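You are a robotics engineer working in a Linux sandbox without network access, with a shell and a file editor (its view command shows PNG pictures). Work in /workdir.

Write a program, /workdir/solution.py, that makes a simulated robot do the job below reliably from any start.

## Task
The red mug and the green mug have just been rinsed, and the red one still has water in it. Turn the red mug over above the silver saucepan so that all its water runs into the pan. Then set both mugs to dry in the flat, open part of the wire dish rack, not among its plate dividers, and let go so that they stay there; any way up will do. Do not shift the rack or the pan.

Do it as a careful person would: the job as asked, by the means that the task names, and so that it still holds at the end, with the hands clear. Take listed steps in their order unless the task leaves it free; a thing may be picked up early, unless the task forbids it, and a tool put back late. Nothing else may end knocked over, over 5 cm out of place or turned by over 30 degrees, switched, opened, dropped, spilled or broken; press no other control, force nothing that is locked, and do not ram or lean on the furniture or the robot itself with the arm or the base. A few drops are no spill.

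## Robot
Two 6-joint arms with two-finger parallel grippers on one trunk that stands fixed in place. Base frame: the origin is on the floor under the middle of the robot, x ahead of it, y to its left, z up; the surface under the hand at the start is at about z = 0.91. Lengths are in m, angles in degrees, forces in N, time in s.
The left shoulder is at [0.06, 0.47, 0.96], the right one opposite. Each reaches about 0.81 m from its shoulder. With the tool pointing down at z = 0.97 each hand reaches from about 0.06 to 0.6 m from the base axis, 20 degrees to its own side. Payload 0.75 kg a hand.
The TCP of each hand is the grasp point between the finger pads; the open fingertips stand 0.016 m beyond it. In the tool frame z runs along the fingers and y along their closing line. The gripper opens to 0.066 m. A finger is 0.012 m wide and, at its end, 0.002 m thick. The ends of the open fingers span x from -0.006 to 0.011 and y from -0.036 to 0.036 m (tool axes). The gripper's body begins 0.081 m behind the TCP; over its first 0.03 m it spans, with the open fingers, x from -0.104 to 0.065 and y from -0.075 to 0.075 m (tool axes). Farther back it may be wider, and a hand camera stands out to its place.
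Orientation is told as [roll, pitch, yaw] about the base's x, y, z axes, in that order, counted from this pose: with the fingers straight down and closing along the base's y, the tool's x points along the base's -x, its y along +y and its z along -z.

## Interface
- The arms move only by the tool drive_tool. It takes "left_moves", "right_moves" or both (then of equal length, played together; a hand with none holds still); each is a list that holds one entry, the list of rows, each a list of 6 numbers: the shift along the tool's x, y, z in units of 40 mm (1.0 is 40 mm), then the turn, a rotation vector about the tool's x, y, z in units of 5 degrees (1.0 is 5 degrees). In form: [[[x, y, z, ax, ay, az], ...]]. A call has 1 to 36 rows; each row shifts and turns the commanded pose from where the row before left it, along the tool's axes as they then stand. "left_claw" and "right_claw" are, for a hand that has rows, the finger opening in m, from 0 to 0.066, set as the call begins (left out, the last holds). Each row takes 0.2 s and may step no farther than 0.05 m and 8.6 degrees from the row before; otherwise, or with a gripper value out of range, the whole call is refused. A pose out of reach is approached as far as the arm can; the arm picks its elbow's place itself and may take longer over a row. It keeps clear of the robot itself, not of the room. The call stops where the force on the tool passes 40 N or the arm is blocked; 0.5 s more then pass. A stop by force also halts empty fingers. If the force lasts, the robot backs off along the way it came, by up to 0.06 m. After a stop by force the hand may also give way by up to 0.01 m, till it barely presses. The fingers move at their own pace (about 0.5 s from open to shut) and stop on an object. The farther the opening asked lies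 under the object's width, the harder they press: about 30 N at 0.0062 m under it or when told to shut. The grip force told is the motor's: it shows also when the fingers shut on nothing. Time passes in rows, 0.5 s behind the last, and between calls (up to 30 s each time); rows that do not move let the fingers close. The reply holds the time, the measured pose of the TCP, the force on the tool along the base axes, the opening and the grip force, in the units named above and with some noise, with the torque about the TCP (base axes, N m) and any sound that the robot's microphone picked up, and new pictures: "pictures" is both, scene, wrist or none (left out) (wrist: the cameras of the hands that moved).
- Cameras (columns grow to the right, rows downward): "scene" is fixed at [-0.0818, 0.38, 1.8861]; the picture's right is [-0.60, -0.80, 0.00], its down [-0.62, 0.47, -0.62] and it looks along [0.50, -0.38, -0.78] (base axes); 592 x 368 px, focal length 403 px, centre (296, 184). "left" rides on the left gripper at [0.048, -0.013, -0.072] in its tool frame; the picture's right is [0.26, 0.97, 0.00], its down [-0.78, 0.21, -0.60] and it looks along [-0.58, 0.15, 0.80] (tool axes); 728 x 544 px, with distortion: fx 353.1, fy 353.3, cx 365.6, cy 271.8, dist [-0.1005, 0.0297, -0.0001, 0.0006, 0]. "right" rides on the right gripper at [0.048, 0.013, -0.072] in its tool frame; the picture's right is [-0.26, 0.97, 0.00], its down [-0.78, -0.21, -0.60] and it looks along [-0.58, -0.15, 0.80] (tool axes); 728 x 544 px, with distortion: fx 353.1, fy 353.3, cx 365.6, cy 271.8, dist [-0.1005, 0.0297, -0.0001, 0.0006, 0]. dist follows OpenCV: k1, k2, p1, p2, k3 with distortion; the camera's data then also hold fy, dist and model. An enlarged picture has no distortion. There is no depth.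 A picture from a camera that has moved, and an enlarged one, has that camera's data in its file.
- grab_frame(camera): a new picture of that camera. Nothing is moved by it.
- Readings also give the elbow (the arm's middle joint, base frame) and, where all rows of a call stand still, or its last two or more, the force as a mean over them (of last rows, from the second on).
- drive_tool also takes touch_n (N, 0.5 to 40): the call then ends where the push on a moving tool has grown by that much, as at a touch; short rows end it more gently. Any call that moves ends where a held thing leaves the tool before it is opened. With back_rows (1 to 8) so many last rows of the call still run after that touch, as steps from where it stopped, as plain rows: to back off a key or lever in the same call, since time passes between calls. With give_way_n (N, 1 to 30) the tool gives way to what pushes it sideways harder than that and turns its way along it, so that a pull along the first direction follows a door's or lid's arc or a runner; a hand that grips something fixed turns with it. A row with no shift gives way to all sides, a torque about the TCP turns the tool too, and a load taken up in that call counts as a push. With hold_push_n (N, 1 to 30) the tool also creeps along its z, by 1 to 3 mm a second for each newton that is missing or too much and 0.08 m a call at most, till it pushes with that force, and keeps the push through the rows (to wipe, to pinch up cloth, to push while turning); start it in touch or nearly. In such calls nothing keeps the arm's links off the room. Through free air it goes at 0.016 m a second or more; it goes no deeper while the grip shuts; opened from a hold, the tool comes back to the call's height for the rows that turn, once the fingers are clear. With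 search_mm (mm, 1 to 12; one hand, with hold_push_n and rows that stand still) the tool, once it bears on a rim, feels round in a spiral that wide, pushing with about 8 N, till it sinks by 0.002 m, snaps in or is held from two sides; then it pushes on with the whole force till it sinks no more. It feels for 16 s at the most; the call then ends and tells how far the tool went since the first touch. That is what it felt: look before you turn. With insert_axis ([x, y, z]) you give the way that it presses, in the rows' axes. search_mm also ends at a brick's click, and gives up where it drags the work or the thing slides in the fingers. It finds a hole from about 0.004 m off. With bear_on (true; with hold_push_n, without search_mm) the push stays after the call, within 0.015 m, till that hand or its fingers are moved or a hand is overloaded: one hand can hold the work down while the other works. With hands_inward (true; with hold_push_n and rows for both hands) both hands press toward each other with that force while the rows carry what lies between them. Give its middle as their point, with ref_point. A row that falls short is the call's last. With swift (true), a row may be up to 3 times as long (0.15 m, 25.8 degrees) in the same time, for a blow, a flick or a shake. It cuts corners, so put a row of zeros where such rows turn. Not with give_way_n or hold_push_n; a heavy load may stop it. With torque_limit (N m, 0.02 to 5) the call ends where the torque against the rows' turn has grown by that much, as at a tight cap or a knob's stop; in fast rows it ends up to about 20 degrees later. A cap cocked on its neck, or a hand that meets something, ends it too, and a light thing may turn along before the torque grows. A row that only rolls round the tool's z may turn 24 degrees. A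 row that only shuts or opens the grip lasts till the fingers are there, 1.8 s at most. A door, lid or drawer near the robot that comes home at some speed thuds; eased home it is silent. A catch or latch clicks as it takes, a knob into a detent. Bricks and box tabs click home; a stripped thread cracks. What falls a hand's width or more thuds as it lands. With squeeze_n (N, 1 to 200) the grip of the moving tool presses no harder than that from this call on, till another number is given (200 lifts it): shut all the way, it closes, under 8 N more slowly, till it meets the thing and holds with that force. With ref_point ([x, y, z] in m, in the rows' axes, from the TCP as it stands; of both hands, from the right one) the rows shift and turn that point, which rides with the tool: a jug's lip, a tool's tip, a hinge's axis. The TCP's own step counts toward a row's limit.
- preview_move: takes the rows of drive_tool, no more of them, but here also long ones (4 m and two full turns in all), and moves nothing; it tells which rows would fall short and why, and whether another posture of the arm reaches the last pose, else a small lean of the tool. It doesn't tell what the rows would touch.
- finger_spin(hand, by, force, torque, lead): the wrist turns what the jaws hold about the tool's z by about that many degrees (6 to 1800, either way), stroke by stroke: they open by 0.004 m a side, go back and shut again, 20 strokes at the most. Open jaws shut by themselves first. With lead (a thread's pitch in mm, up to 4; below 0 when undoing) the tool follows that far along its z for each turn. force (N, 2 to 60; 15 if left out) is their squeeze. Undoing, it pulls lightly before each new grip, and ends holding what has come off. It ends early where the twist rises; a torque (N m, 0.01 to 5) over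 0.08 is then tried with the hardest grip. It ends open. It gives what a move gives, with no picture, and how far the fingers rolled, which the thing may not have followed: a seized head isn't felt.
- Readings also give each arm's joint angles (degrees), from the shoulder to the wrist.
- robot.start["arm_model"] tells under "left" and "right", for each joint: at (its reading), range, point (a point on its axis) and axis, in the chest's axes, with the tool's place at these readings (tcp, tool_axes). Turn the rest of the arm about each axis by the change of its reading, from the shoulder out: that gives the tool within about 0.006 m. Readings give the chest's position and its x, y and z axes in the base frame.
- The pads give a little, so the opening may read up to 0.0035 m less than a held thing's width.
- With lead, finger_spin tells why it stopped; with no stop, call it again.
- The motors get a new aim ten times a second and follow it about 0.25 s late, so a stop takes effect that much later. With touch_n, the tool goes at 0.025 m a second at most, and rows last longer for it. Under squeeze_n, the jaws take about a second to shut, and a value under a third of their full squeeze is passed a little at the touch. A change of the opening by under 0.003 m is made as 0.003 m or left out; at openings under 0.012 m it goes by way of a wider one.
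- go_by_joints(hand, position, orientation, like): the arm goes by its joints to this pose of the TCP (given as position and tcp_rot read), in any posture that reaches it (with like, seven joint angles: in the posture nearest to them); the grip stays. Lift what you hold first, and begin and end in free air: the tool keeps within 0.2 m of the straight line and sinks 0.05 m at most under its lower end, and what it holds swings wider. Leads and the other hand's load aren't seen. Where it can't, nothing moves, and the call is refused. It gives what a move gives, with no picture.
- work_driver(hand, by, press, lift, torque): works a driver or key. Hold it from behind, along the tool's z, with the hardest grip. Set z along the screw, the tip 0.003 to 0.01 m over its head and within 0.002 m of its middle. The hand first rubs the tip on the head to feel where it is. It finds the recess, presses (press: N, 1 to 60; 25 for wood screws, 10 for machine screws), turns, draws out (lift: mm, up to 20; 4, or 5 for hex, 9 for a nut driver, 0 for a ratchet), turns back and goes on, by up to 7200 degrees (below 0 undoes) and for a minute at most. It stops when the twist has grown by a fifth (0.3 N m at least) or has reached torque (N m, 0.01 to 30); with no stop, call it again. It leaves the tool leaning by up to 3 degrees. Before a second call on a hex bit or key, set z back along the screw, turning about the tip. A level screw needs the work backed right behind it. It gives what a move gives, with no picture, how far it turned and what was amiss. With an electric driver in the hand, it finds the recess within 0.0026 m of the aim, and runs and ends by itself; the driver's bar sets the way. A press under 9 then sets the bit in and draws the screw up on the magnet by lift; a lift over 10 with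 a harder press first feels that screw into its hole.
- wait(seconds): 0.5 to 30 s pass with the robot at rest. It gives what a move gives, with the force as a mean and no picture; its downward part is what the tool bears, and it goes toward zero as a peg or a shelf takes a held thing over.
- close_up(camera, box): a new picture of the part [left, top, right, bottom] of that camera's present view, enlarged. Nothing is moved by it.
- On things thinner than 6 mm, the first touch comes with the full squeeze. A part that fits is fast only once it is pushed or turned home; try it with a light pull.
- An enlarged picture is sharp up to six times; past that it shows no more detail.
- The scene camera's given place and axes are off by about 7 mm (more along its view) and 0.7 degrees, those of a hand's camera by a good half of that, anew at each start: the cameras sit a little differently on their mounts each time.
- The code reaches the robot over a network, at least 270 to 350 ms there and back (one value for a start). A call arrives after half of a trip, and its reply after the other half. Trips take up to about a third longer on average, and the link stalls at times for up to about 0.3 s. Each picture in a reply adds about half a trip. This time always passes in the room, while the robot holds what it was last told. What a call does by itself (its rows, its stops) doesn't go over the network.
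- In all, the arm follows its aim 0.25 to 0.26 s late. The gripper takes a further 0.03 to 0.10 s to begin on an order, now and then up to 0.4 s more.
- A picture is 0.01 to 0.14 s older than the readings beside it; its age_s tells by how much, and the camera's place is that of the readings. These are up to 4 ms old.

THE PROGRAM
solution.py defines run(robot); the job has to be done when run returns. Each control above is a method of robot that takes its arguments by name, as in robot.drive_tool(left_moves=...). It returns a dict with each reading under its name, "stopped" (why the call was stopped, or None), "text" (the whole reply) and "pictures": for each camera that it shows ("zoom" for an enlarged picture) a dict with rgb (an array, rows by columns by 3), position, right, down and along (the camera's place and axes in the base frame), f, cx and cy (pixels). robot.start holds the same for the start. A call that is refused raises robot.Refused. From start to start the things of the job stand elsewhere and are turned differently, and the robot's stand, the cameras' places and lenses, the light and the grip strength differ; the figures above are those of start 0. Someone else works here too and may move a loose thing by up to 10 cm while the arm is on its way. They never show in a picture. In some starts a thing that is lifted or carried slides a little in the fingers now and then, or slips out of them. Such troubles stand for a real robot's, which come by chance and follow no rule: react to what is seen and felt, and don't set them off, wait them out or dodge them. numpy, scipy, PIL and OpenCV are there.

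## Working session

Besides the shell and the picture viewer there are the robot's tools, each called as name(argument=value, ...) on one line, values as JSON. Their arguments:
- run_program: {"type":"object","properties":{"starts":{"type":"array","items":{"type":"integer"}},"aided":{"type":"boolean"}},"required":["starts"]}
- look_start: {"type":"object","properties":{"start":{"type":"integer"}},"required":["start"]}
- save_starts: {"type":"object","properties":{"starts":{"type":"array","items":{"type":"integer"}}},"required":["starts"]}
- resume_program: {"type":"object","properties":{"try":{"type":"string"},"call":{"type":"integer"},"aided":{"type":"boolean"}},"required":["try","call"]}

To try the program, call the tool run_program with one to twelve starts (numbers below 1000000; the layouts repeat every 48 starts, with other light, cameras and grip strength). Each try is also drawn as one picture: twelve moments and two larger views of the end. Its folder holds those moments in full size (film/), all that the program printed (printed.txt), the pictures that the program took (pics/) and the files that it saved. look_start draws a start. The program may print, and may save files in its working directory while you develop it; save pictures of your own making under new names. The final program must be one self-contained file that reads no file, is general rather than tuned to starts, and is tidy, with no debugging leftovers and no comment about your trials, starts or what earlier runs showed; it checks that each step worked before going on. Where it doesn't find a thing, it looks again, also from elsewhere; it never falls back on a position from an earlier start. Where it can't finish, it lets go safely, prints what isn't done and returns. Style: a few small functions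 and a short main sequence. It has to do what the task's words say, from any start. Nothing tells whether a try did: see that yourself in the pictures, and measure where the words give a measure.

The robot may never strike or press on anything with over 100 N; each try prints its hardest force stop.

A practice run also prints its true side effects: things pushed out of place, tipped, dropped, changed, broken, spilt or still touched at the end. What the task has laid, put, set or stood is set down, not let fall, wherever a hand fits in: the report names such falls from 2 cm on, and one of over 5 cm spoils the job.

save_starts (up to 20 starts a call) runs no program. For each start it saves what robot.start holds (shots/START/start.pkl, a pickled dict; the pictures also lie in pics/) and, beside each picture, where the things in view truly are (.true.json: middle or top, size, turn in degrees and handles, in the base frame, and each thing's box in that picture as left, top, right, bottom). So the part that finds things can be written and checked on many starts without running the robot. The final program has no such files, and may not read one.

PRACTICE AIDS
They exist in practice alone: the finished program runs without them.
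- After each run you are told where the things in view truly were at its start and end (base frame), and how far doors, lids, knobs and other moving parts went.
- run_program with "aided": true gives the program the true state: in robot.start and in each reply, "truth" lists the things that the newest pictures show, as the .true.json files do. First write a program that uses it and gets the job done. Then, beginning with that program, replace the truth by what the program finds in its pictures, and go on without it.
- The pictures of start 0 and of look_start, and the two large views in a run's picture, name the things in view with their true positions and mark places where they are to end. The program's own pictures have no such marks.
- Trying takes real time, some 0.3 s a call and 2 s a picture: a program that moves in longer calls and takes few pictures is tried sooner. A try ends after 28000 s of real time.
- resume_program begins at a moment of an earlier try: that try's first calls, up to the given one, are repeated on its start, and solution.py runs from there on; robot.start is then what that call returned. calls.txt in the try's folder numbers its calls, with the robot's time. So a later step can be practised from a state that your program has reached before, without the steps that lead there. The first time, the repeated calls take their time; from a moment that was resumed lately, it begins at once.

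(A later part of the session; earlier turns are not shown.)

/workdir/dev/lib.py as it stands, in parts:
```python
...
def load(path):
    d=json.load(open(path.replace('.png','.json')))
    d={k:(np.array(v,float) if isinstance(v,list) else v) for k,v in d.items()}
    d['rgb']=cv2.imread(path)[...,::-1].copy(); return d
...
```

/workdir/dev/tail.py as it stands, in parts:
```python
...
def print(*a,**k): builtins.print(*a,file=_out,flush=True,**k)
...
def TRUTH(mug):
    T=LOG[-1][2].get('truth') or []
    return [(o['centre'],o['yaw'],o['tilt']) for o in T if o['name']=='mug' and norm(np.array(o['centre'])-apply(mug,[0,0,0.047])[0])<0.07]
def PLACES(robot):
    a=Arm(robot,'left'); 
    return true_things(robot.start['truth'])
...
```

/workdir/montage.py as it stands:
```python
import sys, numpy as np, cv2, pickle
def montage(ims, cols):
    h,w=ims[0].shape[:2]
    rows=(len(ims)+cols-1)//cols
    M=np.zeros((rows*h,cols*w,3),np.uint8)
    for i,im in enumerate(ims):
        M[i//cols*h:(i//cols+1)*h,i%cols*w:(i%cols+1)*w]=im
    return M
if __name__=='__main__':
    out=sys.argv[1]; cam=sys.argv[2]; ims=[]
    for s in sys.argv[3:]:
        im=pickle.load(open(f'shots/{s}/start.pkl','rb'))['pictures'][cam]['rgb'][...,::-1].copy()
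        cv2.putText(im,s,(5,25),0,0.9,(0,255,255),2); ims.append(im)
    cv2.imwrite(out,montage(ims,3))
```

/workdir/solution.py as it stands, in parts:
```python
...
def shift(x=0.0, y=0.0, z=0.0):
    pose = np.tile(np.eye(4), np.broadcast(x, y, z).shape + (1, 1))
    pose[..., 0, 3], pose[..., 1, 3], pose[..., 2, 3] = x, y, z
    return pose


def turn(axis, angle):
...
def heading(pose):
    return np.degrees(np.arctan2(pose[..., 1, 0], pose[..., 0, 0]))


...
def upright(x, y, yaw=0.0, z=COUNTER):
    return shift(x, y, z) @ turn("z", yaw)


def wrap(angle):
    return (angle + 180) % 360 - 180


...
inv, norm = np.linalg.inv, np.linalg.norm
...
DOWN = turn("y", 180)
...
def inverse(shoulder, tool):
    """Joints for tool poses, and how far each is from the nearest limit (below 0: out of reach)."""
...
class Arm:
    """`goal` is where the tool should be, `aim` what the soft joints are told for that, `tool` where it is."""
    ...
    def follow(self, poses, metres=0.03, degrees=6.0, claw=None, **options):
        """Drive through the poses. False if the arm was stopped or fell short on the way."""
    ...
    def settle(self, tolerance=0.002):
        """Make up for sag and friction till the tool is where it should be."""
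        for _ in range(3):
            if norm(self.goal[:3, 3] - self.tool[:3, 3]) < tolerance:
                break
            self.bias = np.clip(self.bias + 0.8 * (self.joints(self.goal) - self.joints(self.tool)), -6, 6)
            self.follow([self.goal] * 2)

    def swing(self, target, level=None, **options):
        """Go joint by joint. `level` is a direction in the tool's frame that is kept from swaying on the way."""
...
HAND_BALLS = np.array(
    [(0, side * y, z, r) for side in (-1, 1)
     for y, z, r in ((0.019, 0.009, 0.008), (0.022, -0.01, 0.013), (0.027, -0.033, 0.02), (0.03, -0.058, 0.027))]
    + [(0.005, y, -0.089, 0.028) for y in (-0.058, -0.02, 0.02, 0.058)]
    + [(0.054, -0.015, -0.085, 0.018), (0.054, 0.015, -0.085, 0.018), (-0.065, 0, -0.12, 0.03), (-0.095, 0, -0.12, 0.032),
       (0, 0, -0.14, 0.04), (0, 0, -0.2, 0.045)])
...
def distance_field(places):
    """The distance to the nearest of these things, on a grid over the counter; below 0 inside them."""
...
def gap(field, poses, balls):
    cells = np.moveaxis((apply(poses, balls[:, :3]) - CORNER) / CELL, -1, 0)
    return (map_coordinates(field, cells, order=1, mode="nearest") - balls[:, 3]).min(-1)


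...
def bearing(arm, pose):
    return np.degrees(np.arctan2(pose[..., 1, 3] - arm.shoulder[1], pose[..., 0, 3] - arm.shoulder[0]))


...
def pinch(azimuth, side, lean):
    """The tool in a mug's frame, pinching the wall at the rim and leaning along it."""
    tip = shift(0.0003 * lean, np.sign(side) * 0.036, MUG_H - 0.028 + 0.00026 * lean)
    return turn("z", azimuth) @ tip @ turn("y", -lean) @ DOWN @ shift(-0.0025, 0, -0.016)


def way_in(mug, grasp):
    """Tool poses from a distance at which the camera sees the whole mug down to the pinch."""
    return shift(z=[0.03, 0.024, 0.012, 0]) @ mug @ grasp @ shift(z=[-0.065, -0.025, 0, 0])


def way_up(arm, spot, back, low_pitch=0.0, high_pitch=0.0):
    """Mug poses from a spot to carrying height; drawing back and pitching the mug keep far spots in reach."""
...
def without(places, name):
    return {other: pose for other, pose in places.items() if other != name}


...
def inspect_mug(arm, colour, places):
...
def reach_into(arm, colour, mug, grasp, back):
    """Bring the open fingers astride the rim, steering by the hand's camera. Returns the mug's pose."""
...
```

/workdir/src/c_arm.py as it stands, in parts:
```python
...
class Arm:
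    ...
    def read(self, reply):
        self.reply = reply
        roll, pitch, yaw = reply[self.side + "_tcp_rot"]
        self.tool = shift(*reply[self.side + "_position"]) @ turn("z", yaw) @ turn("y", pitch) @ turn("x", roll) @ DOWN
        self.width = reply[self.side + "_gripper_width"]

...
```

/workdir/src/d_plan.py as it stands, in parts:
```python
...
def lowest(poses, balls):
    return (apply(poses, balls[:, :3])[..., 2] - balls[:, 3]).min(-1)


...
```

```bash
cd /workdir; grep "LIFT\|STOP\|SOUND" runs/011_start14/out.txt | sed 's/LIFT//; s/[][(),]//g' | awk '/^  z/{printf "|%s %s %s %s/%s",$4,$5,$6,$9,$11; next}{printf "\n%s ",substr($0,1,110)}'
```

```text
 green 0 22.6 0.341 0.195 0.958 -20.0 0 fingers 29. 27. |21.0 0.0036 26.2 0.98/1|50.0 0.0036 25.9 1.008/1|81.0 0.0036 26.2 1.04/1|117.0 0.0036 26.1 1.075/1|145.0 0.0036 25.8 1.104/1|146.0 0.0036 26.0 1.104/1|9.0 0.0036 26.2 0.968/2
 end 0.381 -0.042 0.957 0 0.341 0.193 0.957 0 
 green 30 55.0 0.337 0.19 0.958 -22.0 1 fingers 30. 26. |11.0 0.0051 26.4 0.97/2|37.0 0.0051 26.0 0.996/3|67.0 0.0051 25.7 1.026/3|101.0 0.0051 26.4 1.06/3|136.0 0.0051 25.7 1.096/2|137.0 0.0051 26.3 1.096/2|16.0 0.0051 25.9 0.976/1
 end 0.381 -0.042 0.957 0 0.337 0.188 0.957 0 
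 green 0 88.2 0.333 0.186 0.958 -25.0 0 fingers 31. 26. |20.0 0.0044 26.0 0.978/1|49.0 0.0044 26.3 1.007/2|80.0 0.0044 26.3 1.038/1|114.0 0.0044 26.4 1.072/1|144.0 0.0044 26.2 1.102/1|145.0 0.0044 25.9 1.103/1|9.0 0.0036 25.9 0.964/3
 end 0.381 -0.042 0.957 0 0.33 0.187 0.957 0 
 green 30 123.3 0.325 0.183 0.958 -25.0 2 fingers 31. 25. |16.0 0.0049 26.2 0.976/2|42.0 0.0049 26.3 1.001/2|73.0 0.0049 26.0 1.032/2|104.0 0.0049 26.0 1.064/2|141.0 0.0049 26.3 1.101/1|142.0 0.0049 26.1 1.101/1|22.0 0.0049 26.0 0.982/1
 end 0.381 -0.042 0.957 0 0.328 0.181 0.957 0 
 green 15 155.9 0.323 0.177 0.958 -26.0 2 fingers 31. 25. |15.0 0.004 25.9 0.974/2|41.0 0.004 26.2 1.001/3|72.0 0.004 26.1 1.031/3|106.0 0.004 25.9 1.066/2|142.0 0.004 25.9 1.102/2|142.0 0.004 25.8 1.102/2|13.0 0.0036 25.5 0.971/1
 end 0.381 -0.042 0.957 0 0.324 0.175 0.957 0 
 red 30 207.8 0.382 -0.036 0.958 -32.0 1 fingers -22.  30. |17.0 0.0065 25.7 0.975/1|46.0 0.0065 26.4 1.004/1|79.0 0.0065 25.9 1.036/0|117.0 0.0065 26.0 1.074/0|147.0 0.0065 26.0 1.103/1|147.0 0.0065 26.1 1.104/1|5.0 0.0065 25.9 0.963/1
 end 0.381 -0.032 0.957 0 0.324 0.175 0.957 0 
 red 30 245.8 0.379 -0.031 0.959 -33.0 2 fingers -22.  30. |16.0 0.0068 26.4 0.978/1|41.0 0.0068 25.9 1.003/1|78.0 0.0068 26.5 1.039/1|113.0 0.0068 26.1 1.074/1|142.0 0.0068 25.9 1.103/1|143.0 0.0068 25.9 1.104/1|-1.0 0.0061 26.0 0.961/5
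 end 0.386 -0.02 0.957 0 0.324 0.175 0.957 0 
```

```bash
cd /workdir; cat > dev/exp_slip.py <<'E'
def experiment(robot):
    left, right = Arm(robot, "left"), Arm(robot, "right")
    places = PLACES(robot)
    key=round(places['rack'][0,3]*100),round(places['rack'][1,3]*100)
    lean,extra={(67,5):(0,0),(72,10):(30,0),(68,10):(15,0),(70,14):(0,-0.01),(67,15):(30,0.008)}[key]
    for arm,other,colour in ((left,right,'green'),(right,left,'red')):
        other.swing(other.aside)
        for h in (0.045,0.06,0.075,0.09,0.11):
            places[colour] = mug = inspect_mug(arm, colour, places)
            best=None; field=distance_field(without(places,colour))
            for az in (0,20,-20,40,-40,60,-60):
                for side in (1,-1):
                    g=shift(z=-extra)@pinch(bearing(arm,mug)+az-heading(mug),side,lean)
                    if abs(wrap(heading(g@DOWN)+side*(90+lean/3)))>50+lean/3 and inverse(arm.shoulder,np.r_[way_in(mug,g),way_up(arm,mug,0.03)@g])[1].min()>0 and gap(field,mug@g,HAND_BALLS)>0.01:
                        sc=-norm((mug@g)[:2,3]-[0.41,0.2 if colour=='green' else -0.1])
                        if best is None or sc>best[0]: best=sc,g
            if best is None: break
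            grasp=best[1]
            mug = reach_into(arm, colour, places[colour], grasp, 0.03)
            arm.follow([arm.goal] * 4, claw=0.0,squeeze_n=200)
            base=arm.goal
            arm.follow([shift(z=h)@base],metres=0.015); arm.settle(0.003); T0=TRUTH(arm.tool@inv(grasp))[0]
            arm.follow([arm.goal]*6,claw=0.0,squeeze_n=1)
            w=arm.width
            arm.follow([arm.goal]*3,claw=0.03,squeeze_n=200)
            arm.swing(way_up(arm,mug,0.03)[-1]@grasp)
            r=robot.grab_frame(camera='scene'); T1=min([o for o in r['truth'] if o['name']=='mug'],key=lambda o:norm(np.array(o['centre'][:2])-T0[0][:2]))
            d=(inv(turn('z',heading(base@DOWN)))[:2,:2]@(np.array(T1['centre'][:2])-T0[0][:2])*1000).round()
            print('LIFT',colour,lean,extra,'h %.3f'%(T0[0][2]-0.957),'w',w,'fwd,toward fingers',d[0],d[1]*np.sign((turn('z',-heading(grasp@DOWN))@grasp)[1,3]),'tilt',T1['tilt'],'z',T1['centre'][2])
            if T1['tilt']>10: break
            places[colour]=upright(*T1['centre'][:2])
E
cat src/*.py dev/tail.py dev/exp_slip.py > solution.py
```

```text
(no output)
```

run_program(starts=[12,29,16,6,26], aided=true)

```text
start 12: the program ran to its end; ended at 164 s after 96 calls; force stops 0; side effects: spilled 48 ml or g; green mug was dropped, not set down; something was spilt; mug was let fall 5 cm into its place; mug was let fall 6 cm into its place; picture: runs/012_start12/film.png
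truly, at the start (base frame, m): mug middle [0.361, -0.196, 0.957], turned -177.0 degrees; saucepan middle [0.652, -0.3, 0.977], turned 0.0 degrees; dish rack top [0.587, 0.05, 0.934], turned -90.0 degrees; mug middle [0.402, 0.173, 0.957], turned -1.0 degrees; tumbler middle [0.6, -0.525, 0.956], turned -90.0 degrees; mug middle [0.61, -0.66, 0.957], turned -120.0 degrees
truly, at the end (base frame, m): mug middle [0.348, -0.234, 0.941], turned 151.0 degrees; saucepan middle [0.652, -0.3, 0.977], turned 0.0 degrees; dish rack top [0.587, 0.05, 0.934], turned -90.0 degrees; mug middle [0.462, 0.257, 0.946], turned -53.0 degrees; dish rack middle [0.67, 0.05, 0.973], turned -90.0 degrees

start 29: the program ran to its end; ended at 167 s after 99 calls; force stops 0; side effects: spilled 55 ml or g; red mug was dropped, not set down; green mug was dropped, not set down; something was spilt; mug was let fall 7 cm into its place; mug was let fall 7 cm into its place; picture: runs/012_start29/film.png
truly, at the start (base frame, m): mug middle [0.401, -0.129, 0.957], turned -24.0 degrees; saucepan middle [0.742, -0.273, 0.977], turned -22.0 degrees; dish rack top [0.637, 0.1, 0.934], turned -90.0 degrees; mug middle [0.415, 0.2, 0.957], turned 118.0 degrees; tumbler middle [0.65, -0.475, 0.956], turned -90.0 degrees; mug middle [0.66, -0.61, 0.957], turned -120.0 degrees
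truly, at the end (base frame, m): mug middle [0.45, -0.173, 0.941], turned 26.0 degrees; saucepan middle [0.742, -0.273, 0.977], turned -22.0 degrees; dish rack top [0.637, 0.1, 0.934], turned -90.0 degrees; mug middle [0.473, 0.241, 0.941], turned 125.0 degrees

start 16: the program ran to its end; ended at 177 s after 107 calls; force stops 0; side effects: spilled 49 ml or g; red mug was dropped, not set down; green mug was dropped, not set down; something was spilt; mug was let fall 6 cm into its place; mug was let fall 8 cm into its place; picture: runs/012_start16/film.png
truly, at the start (base frame, m): mug middle [0.387, -0.084, 0.957], turned -22.0 degrees; saucepan middle [0.652, -0.25, 0.977], turned 0.0 degrees; dish rack top [0.594, 0.099, 0.934], turned -91.0 degrees; mug middle [0.419, 0.21, 0.957], turned -155.0 degrees; tumbler middle [0.6, -0.475, 0.956], turned -90.0 degrees; mug middle [0.61, -0.61, 0.957], turned -120.0 degrees
truly, at the end (base frame, m): mug middle [0.399, -0.195, 0.941], turned 7.0 degrees; saucepan middle [0.652, -0.25, 0.977], turned 0.0 degrees; dish rack top [0.594, 0.099, 0.934], turned -91.0 degrees; mug middle [0.379, 0.294, 0.941], turned -160.0 degrees; tumbler middle [0.6, -0.475, 0.956], turned -90.0 degrees

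start 6: the program crashed; ended at 28 s after 18 calls; force stops 0; side effects: none; picture: runs/012_start6/film.png
truly, at the start (base frame, m): mug middle [0.409, -0.1, 0.957], turned 17.0 degrees; saucepan middle [0.68, -0.286, 0.977], turned -14.0 degrees; dish rack top [0.622, 0.132, 0.934], turned -87.0 degrees; mug middle [0.436, 0.254, 0.957], turned 153.0 degrees; tumbler middle [0.65, -0.475, 0.956], turned -90.0 degrees; mug middle [0.66, -0.61, 0.957], turned -120.0 degrees
truly, at the end (base frame, m): mug middle [0.409, -0.1, 0.957], turned 17.0 degrees; saucepan middle [0.68, -0.286, 0.977], turned -14.0 degrees; dish rack top [0.622, 0.132, 0.934], turned -87.0 degrees; mug middle [0.475, 0.173, 0.957], turned 143.0 degrees; dish rack middle [0.705, 0.136, 0.973], turned -87.0 degrees
Traceback (most recent call last):
  File "solution.py", line 825, in run
    try: globals().get('experiment',_run)(Proxy(robot))
         ~~~~~~~~~~~~~~~~~~~~~~~~~~~~~~~~^^^^^^^^^^^^^^
  File "solution.py", line 848, in experiment
    arm.follow([shift(z=h)@base],metres=0.015); arm.settle(0.003); T0=TRUTH(arm.tool@inv(grasp))[0]
                                                                      ~~~~~~~~~~~~~~~~~~~~~~~~~~^^^
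IndexError: list index out of range

start 26: the program ran to its end; ended at 201 s after 120 calls; force stops 0; side effects: spilled 58 ml or g; red mug was dropped, not set down; green mug was dropped, not set down; something was spilt; mug was let fall 7 cm into its place; mug was let fall 7 cm into its place; picture: runs/012_start26/film.png
truly, at the start (base frame, m): mug middle [0.404, -0.108, 0.957], turned -172.0 degrees; saucepan middle [0.708, -0.244, 0.977], turned 1.0 degrees; dish rack top [0.587, 0.15, 0.934], turned -90.0 degrees; mug middle [0.383, 0.243, 0.957], turned -61.0 degrees; tumbler middle [0.6, -0.425, 0.956], turned -90.0 degrees; mug middle [0.61, -0.56, 0.957], turned -120.0 degrees; mug middle [0.43, -0.818, 0.957], turned -90.0 degrees
truly, at the end (base frame, m): mug middle [0.417, -0.028, 0.941], turned -151.0 degrees; saucepan middle [0.708, -0.244, 0.977], turned 1.0 degrees; dish rack top [0.587, 0.15, 0.934], turned -90.0 degrees; mug middle [0.356, 0.167, 0.941], turned -23.0 degrees; dish rack middle [0.67, 0.15, 0.973], turned -90.0 degrees; tumbler middle [0.6, -0.425, 0.956], turned -90.0 degrees
```

```bash
cd /workdir; grep -h "LIFT" runs/012_start*/out.txt
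```

```text
LIFT green 0 0 h 0.041 w 0.0059 fwd,toward fingers -3.0 14.0 tilt 0 z 0.957
LIFT green 0 0 h 0.059 w 0.0066 fwd,toward fingers -9.0 95.0 tilt 89 z 0.946
LIFT red 0 0 h 0.044 w 0.0082 fwd,toward fingers 7.0 37.0 tilt 0 z 0.957
LIFT red 0 0 h 0.058 w 0.0094 fwd,toward fingers 9.0 42.0 tilt 0 z 0.957
LIFT red 0 0 h 0.077 w 0.0074 fwd,toward fingers -18.0 119.0 tilt 89 z 0.941
LIFT green 15 0 h 0.044 w 0.007 fwd,toward fingers 4.0 17.0 tilt 0 z 0.957
LIFT green 15 0 h 0.060 w 0.0072 fwd,toward fingers 9.0 27.0 tilt 0 z 0.957
LIFT green 15 0 h 0.073 w 0.0067 fwd,toward fingers 9.0 111.0 tilt 89 z 0.941
LIFT red 15 0 h 0.044 w 0.0077 fwd,toward fingers -2.0 25.0 tilt 0 z 0.957
LIFT red 15 0 h 0.056 w 0.0065 fwd,toward fingers -11.0 90.0 tilt 89 z 0.941
LIFT green 30 0.008 h 0.048 w 0.0088 fwd,toward fingers 2.0 21.0 tilt 0 z 0.957
LIFT green 30 0.008 h 0.061 w 0.0095 fwd,toward fingers 2.0 92.0 tilt 89 z 0.941
LIFT red 30 0.008 h 0.045 w 0.0 fwd,toward fingers 21.0 33.0 tilt 0 z 0.957
LIFT red 30 0.008 h 0.057 w 0.0 fwd,toward fingers 16.0 30.0 tilt 0 z 0.957
LIFT red 30 0.008 h 0.072 w 0.0 fwd,toward fingers 19.0 30.0 tilt 0 z 0.957
LIFT red 30 0.008 h 0.090 w 0.0091 fwd,toward fingers -26.0 98.0 tilt 89 z 0.941
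LIFT green 30 0 h 0.045 w 0.0088 fwd,toward fingers 10.0 28.0 tilt 0 z 0.957
LIFT green 30 0 h 0.067 w 0.0081 fwd,toward fingers -8.0 108.0 tilt 89 z 0.941
LIFT red 30 0 h 0.050 w 0.009 fwd,toward fingers -3.0 20.0 tilt 0 z 0.957
LIFT red 30 0 h 0.062 w 0.0091 fwd,toward fingers -3.0 23.0 tilt 0 z 0.957
LIFT red 30 0 h 0.074 w 0.0089 fwd,toward fingers 16.0 87.0 tilt 89 z 0.941
```

```bash
cd /workdir; f(){ grep "  hand\|^plan\|^pour\|^put\|STOP" runs/009_start$1/printed.txt | grep -v "hand open" | sed -E 's/ lag \[[^]]*\] \[[^]]*\]//; s/  +/ /g; s/\[\(\[[^]]*\], /(/; s/^ hand//; s/^(plan|pour|put) \[[^]]*\]/\n\1/' | cut -c1-90 | tr '\n' ';' | sed 's/;;/\n/g'; echo; }; for s in 18 9 4 27; do echo "== $s"; f $s; done
cat > /tmp/t.py <<'E'
exec(open('/workdir/dev/lib.py').read())
for s in (4,27,35,9):
    L=pickle.load(open(f'runs/009_start{s}/log.pkl','rb')); last={}
    for i,(n,k,r) in enumerate(L):
        for o in r.get('truth') or []:
            if o['name'] in('saucepan',) or (o['name']=='dish rack' and 'top' in o):
                c=np.array(o.get('centre',o.get('top')))
                if o['name'] in last and norm(c-last[o['name']][1])>0.0015: print(s,o['name'],last[o['name']][0],i,n,r.get('t'),c-last[o['name']][1],r.get('right_position'),r.get('left_position'))
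                last[o['name']]=i,c
E
python3 /tmp/t.py
```

```text
== 18
;plan [ 49.84 0.29 32.23 0.06 -95.49 -11.74 128.77 41.1 0.07]; shut 45 197 [ 4.5 -4.3 6.5 3.3 -4.8] w 0.0053 (-51.0, 4)]; up 62 200 [ 5.3 -4.6 5.5 7.4 -6.3] w 0.0044 (-50.0, 8)]
pour [-97.86 -11.83 129.39 40.57 0.07]; tilt 52 87 214 [ 3.6 -2.6 -2.7 16.4 -6.8] w 0.0038 (-152.0, 56)]; tilt 68 89 214 [ 3.6 -2.7 -2.8 16.3 -7. ] w 0.0038 (-169.0, 67)]; tilt 102 82 214 [ 3.1 -3.2 -3.2 16.3 -7.1] w 0.0038 (176.0, 93)]; tilt 145 19 194 [ 0.8 -2.7 -0.8 -0.2 -2.5] w 0.0036 (-167.0, 125)]; back 75 213 [ 4.6 -2. -4. 18.3 -7.9] w 0.0036 (-91.0, 21)]
put [-0.11 0.02 3.24 0.03 12. 17.73]
put [-0.03 -0.04 22.26 0. 0. 15.75]; hover 53 213 [ 4.7 -2.5 -3.8 17.9 -7. ] w 0.0036 (-57.0, 36)]; down 28 190 [ 2.8 -2.2 -2.4 1.9 -0.7] w 0.0036 (-63.0, 20)]
plan [-67.53 -0.16 32.17 0. 0.14 0.02 -9.37 0. 4.63 18.33]; shut 60 195 [ 3. -2.3 -0.8 -1.6 -1.8] w 0.0053 (-71.0, 4)]; up 59 201 [ 3.3 -2.9 0.5 -4.2 0.4] w 0.0053 (-70.0, 4)]
put [ 0.14 0.02 -7.13 0. 3.31 17.6 ]; hover 52 195 [ 3.8 -1.1 -6.4 -1.4 1.5] w 0.0044 (13.0, 24)]; down 56 195 [ 3.3 -2.2 -3.5 -2.2 -2.7] w 0.0044 (11.0, 11)]
plan [-63.16 -0.41 35. 0. 0.03 0.01 -6.25 0. 8.87 22.08]; shut 93 192 [ 1.8 -3.1 -0.4 -1.5 -0.2] w 0.0065 (-69.0, 2)]; up 90 193 [ 1.4 -2.5 -1.3 -0.7 1.5] w 0.0065 (-68.0, 2)]
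put [ 0.03 0.01 -9.24 0. 8.42 21.6 ]; hover 77 194 [ 4.5 -4.7 -8.4 -0.7 3.1] w 0.0055 (15.0, 24)]; down 87 193 [ 4.9 -5.2 -7. -1.2 0.3] w 0.0055 (13.0, 10)];
== 9
;plan [-28.33 -0.72 20.96 0.07 65.86 33.18 115.64 45.03 0. ]; shut 55 182 [-1.2 0.5 3.3 1.3 1.9] w 0.0054 (-163.0, 1)]; up 66 182 [ 0.9 -0.1 0.1 3.4 -2. ] w 0.0051 (-163.0, 4)]
pour [ 63.57 29.29 115.73 45.26 0. ]; tilt 52 86 185 [ 0.2 0.7 -0.2 4.6 -0.7] w 0.0051 (-166.0, 56)]; tilt 68 86 185 [ 0.4 -0.8 -0.3 4.7 -0.3] w 0.0051 (-157.0, 70)]; tilt 102 81 185 [-0.1 -0.5 -0. 4.1 0.5] w 0.0051 (-151.0, 103)]; tilt 145 71 185 [-0.3 -0.9 -0.9 3.7 0.8] w 0.0051 (-170.0, 145)]; back 62 185 [ 0.5 -0.2 -0.6 6.6 -0.1] w 0.0049 (151.0, 10)]
put [ 0.13 -0. 9.43 0.07 12. 21.01]
put [ -0.03 -0.09 -30.32 0. 0. 16.83]; hover 64 181 [ 1.8 -0. -1.4 5.9 -1.8] w 0.0046 (-157.0, 24)]; down 62 183 [-0.3 0.9 0.2 2.1 1.3] w 0.0038 (-152.0, 6)]
plan [-45.57 -0.49 14.43 0. -0.12 0.01 -1.26 0.04 0. 7.95]; shut 91 213 [-5.6 -6.3 -0.1 0.9 1.8] w 0.0051 (66.0, 3)]; up 102 214 [-4.8 -6.2 -2.9 4. 2. ] w 0.0046 (64.0, 4)]
put [-0.12 0.01 -6.46 0. 0. 13.88]; hover 98 214 [-4.8 -6.3 -3.3 4. 2.4] w 0.0043 (110.0, 17)]; down 91 214 [-6.2 -6.6 -2.2 1.7 3.1] w 0.0043 (110.0, 4)]
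plan [30.27 0.81 21.09 0.01 0.02 -0. 46.39 0. 0. 14.5 ]; shut 10 175 [ 1.3 0. -0.2 0.6 -0. ] w 0.0051 []; up 11 175 [0.9 0.2 0.3 0.5 0.1] w 0.0051 []
put [ 0.02 0. 46.65 0.01 0.04 14.54]; hover 9 172 [ 1.5 0. -0.6 0.6 -0.1] w 0.0051 []; down 5 176 [ 1.3 1. -0.8 0.4 0.4] w 0.0049 [];
== 4
;plan [-17.7 -0.82 34.28 0.01 92.73 13.85 128.51 49.45 0.06]; shut 50 170 [ 1.3 2.6 0.5 -2.4 -0.5] w 0.006 (30.0, 1)]; up 60 172 [ 1.8 3.4 -1. -2.3 0.5] w 0.006 (31.0, 2)]
pour [ 91.89 14.57 129.66 48.18 0.06]; tilt 52 63 171 [ 1.4 1.6 0.1 -2.6 -0.5] w 0.006 (21.0, 53)]; tilt 68 59 171 [ 1.7 1.2 1.1 -2.9 -1.1] w 0.006 (31.0, 68)]; tilt 102 59 175 [ 3.4 -1.1 4.8 -2.8 -9.1] w 0.006 (38.0, 94)]; tilt 145 61 176 [ 3.8 0.2 3.5 -2.6 -9.2] w 0.006 (22.0, 137)]; back 61 176 [ 1.8 2.3 -1.1 -5.9 -0.6] w 0.0052 (-24.0, 5)]
put [-0.14 0.02 10.67 0.02 12. 19.98]
put [ -0.03 -0.04 -18.04 0.03 0. 10.93]; hover 59 174 [ 3. 4.1 -4. -3.2 -0.5] w 0.0052 (31.0, 14)]; down 56 177 [ 3.3 3.4 -1.4 -1.2 -2.7] w 0.0054 (31.0, 2)]
plan [-47.19 -0.83 34.35 0.04 0.14 0.02 -6.71 0. 0.73 16.03]; shut 82 195 [-2.3 0.1 3.4 1.9 0.7] w 0.0064 (103.0, 1)]; up 84 195 [-2.2 -0.3 2.8 3.1 0. ] w 0.0064 (101.0, 2)]
put [ 0.14 0.02 -12.24 0.01 0. 12.01]; hover 88 195 [-2.4 -0.3 2. 2.2 -0.5] w 0.0064 (158.0, 14)]; down 74 197 [-4.1 1.2 6.3 -0.5 6. ] w 0.0066 (156.0, 1)]
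plan [ 8.89 -0.3 33.88 0. 0.03 0.01 -9.5 0.03 6.46 14.83]; shut 9 175 [ 1.4 6.4 -2.5 0.3 2.6] w 0.0064 (4.0, 10)]; up 6 187 [ 1.7 6.4 -2.8 0.4 2.6] w 0.0064 (3.0, 11)]
put [ 0.03 0.01 -11.1 0. 5.06 18.51]; hover 4 189 [ 3. 4.2 -2.5 1. 1.5] w 0.0064 (21.0, 29)]; down 4 188 [ 3.1 5.3 -2.7 1. 2. ] w 0.006 (23.0, 20)];
== 27
;plan [-34.64 -0.49 29.18 0.01 78.7 21.13 116.83 51.58 0.01]; shut 39 142 [-2.9 5.3 3.1 -2.4 0.2] w 0.0059 (19.0, 2)]; up 38 142 [-3. 5.1 3.2 -2.2 0.2] w 0.0059 (19.0, 1)]
pour [ 78.13 17.17 122.32 50.14 0.02]; tilt 52 64 137 [-4.3 5.3 2.5 -3.1 -0.4] w 0.0056 (14.0, 51)]; tilt 68 61 142 [-2.7 6.3 1.4 -3.8 -0.5] w 0.0056 (23.0, 65)]; tilt 102 61 139 [-4.5 5.2 3. -4.5 -2.4] w 0.0053 (34.0, 97)]; tilt 145 62 145 [-2.4 6. 0.9 -5.5 -2.3] w 0.0053 (17.0, 138)]; back 48 147 [-2.1 6.4 1.1 -8.1 0.3] w 0.0053 (-28.0, 6)]
put [ 0.14 -0.01 4.24 0. 11.91 26.97]; hover 56 143 [-3. 5.6 -0.2 -3.2 -0.4] w 0.0053 (35.0, 31)]; down 47 153 [-0.4 5.1 -2.2 -1.6 1.9] w 0.0053 (36.0, 16)]
plan [-3.42 -0.15 11.81 0.01 -0.14 -0.01 1.71 0.02 0.29 3.54]; shut 95 214 [-4.1 -1.6 0.5 -1.4 -1.4] w 0.005 (-61.0, 2)]; up 76 214 [-4.4 -1.4 -0.1 -1.6 -1. ] w 0.0046 (-63.0, 1)]
put [-0.14 -0.01 3.31 0.01 0. 4.89]; hover 85 213 [-4.6 -1.7 0.5 -1.9 -0.4] w 0.0046 (-34.0, 7)]; down 88 214 [-2.1 -2. 2.4 2.2 -4.5] w 0.0046 (-38.0, 0)];
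4 saucepan 47 48 drive_tool 110.1 [-0.002  0.     0.   ] [0.5913, -0.2726, 1.132] [0.0978, 0.7086, 1.1543]
27 saucepan 50 51 drive_tool 114.4 [-0.005  0.014  0.   ] [0.5569, -0.2749, 1.1332] [0.1002, 0.7092, 1.1541]
35 saucepan 44 45 drive_tool 109.1 [ 0.007 -0.014  0.   ] [0.5359, -0.2085, 1.1414] [0.1033, 0.7063, 1.1547]
9 dish rack 105 106 drive_tool 229.4 [-0.004  0.     0.006] [0.1013, -0.7062, 1.1548] [0.5841, 0.2283, 1.0705]
9 dish rack 106 107 drive_tool 230.6 [-0.021  0.    -0.006] [0.1013, -0.7062, 1.1548] [0.5766, 0.223, 1.0351]
```

```bash
cd /workdir; cat > /tmp/t.py <<'E'
exec(open('/workdir/dev/lib.py').read())
def tool(r,s='right'):
    roll,pitch,yaw=r[s+'_tcp_rot']; return shift(*r[s+'_position'])@turn('z',yaw)@turn('y',pitch)@turn('x',roll)@DOWN
ims=[]
for s,i0 in ((4,48),(27,51),(35,45)):
    L=pickle.load(open(f'runs/009_start{s}/log.pkl','rb'))
    for i in (i0-4,i0-2,i0,i0+2):
        n,k,r=L[i]; T=tool(r); o=[o for o in r['truth'] if o['name']=='mug' and norm(np.array(o['centre'])-T[:3,3])<0.12][0]
        print(s,i,len(k['right_moves'][0]),T[:3,3],'hand low %.3f'%lowest(T,HAND_BALLS),o['centre'],o['tilt'],o['foot_top_z'],o['handles'],r['right_elbow'],r['right_wrist_force'])
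E
python3 /tmp/t.py; ls runs/009_start27/film; sed -n 44,54p runs/009_start27/calls.txt | cut -c1-150
```

```text
00_0s.png
01_10s.png
02_35s.png
03_48s.png
04_68s.png
05_85s.png
06_108s.png
07_121s.png
08_147s.png
09_167s.png
10_199s.png
11_218s.png
44 95.4 s drive_tool
45 95.7 s grab_frame
46 99.6 s drive_tool
47 99.9 s grab_frame
48 104.3 s drive_tool
49 104.6 s grab_frame
50 107.6 s wait
51 114.4 s drive_tool
52 114.7 s grab_frame
53 120.7 s drive_tool
54 121.8 s drive_toolTraceback (most recent call last):
  File "/tmp/t.py", line 8, in <module>
    n,k,r=L[i]; T=tool(r); o=[o for o in r['truth'] if o['name']=='mug' and norm(np.array(o['centre'])-T[:3,3])<0.12][0]
                  ~~~~^^^
  File "/tmp/t.py", line 3, in tool
    roll,pitch,yaw=r[s+'_tcp_rot']; return shift(*r[s+'_position'])@turn('z',yaw)@turn('y',pitch)@turn('x',roll)@DOWN
                   ~^^^^^^^^^^^^^^
KeyError: 'right_tcp_rot'
```

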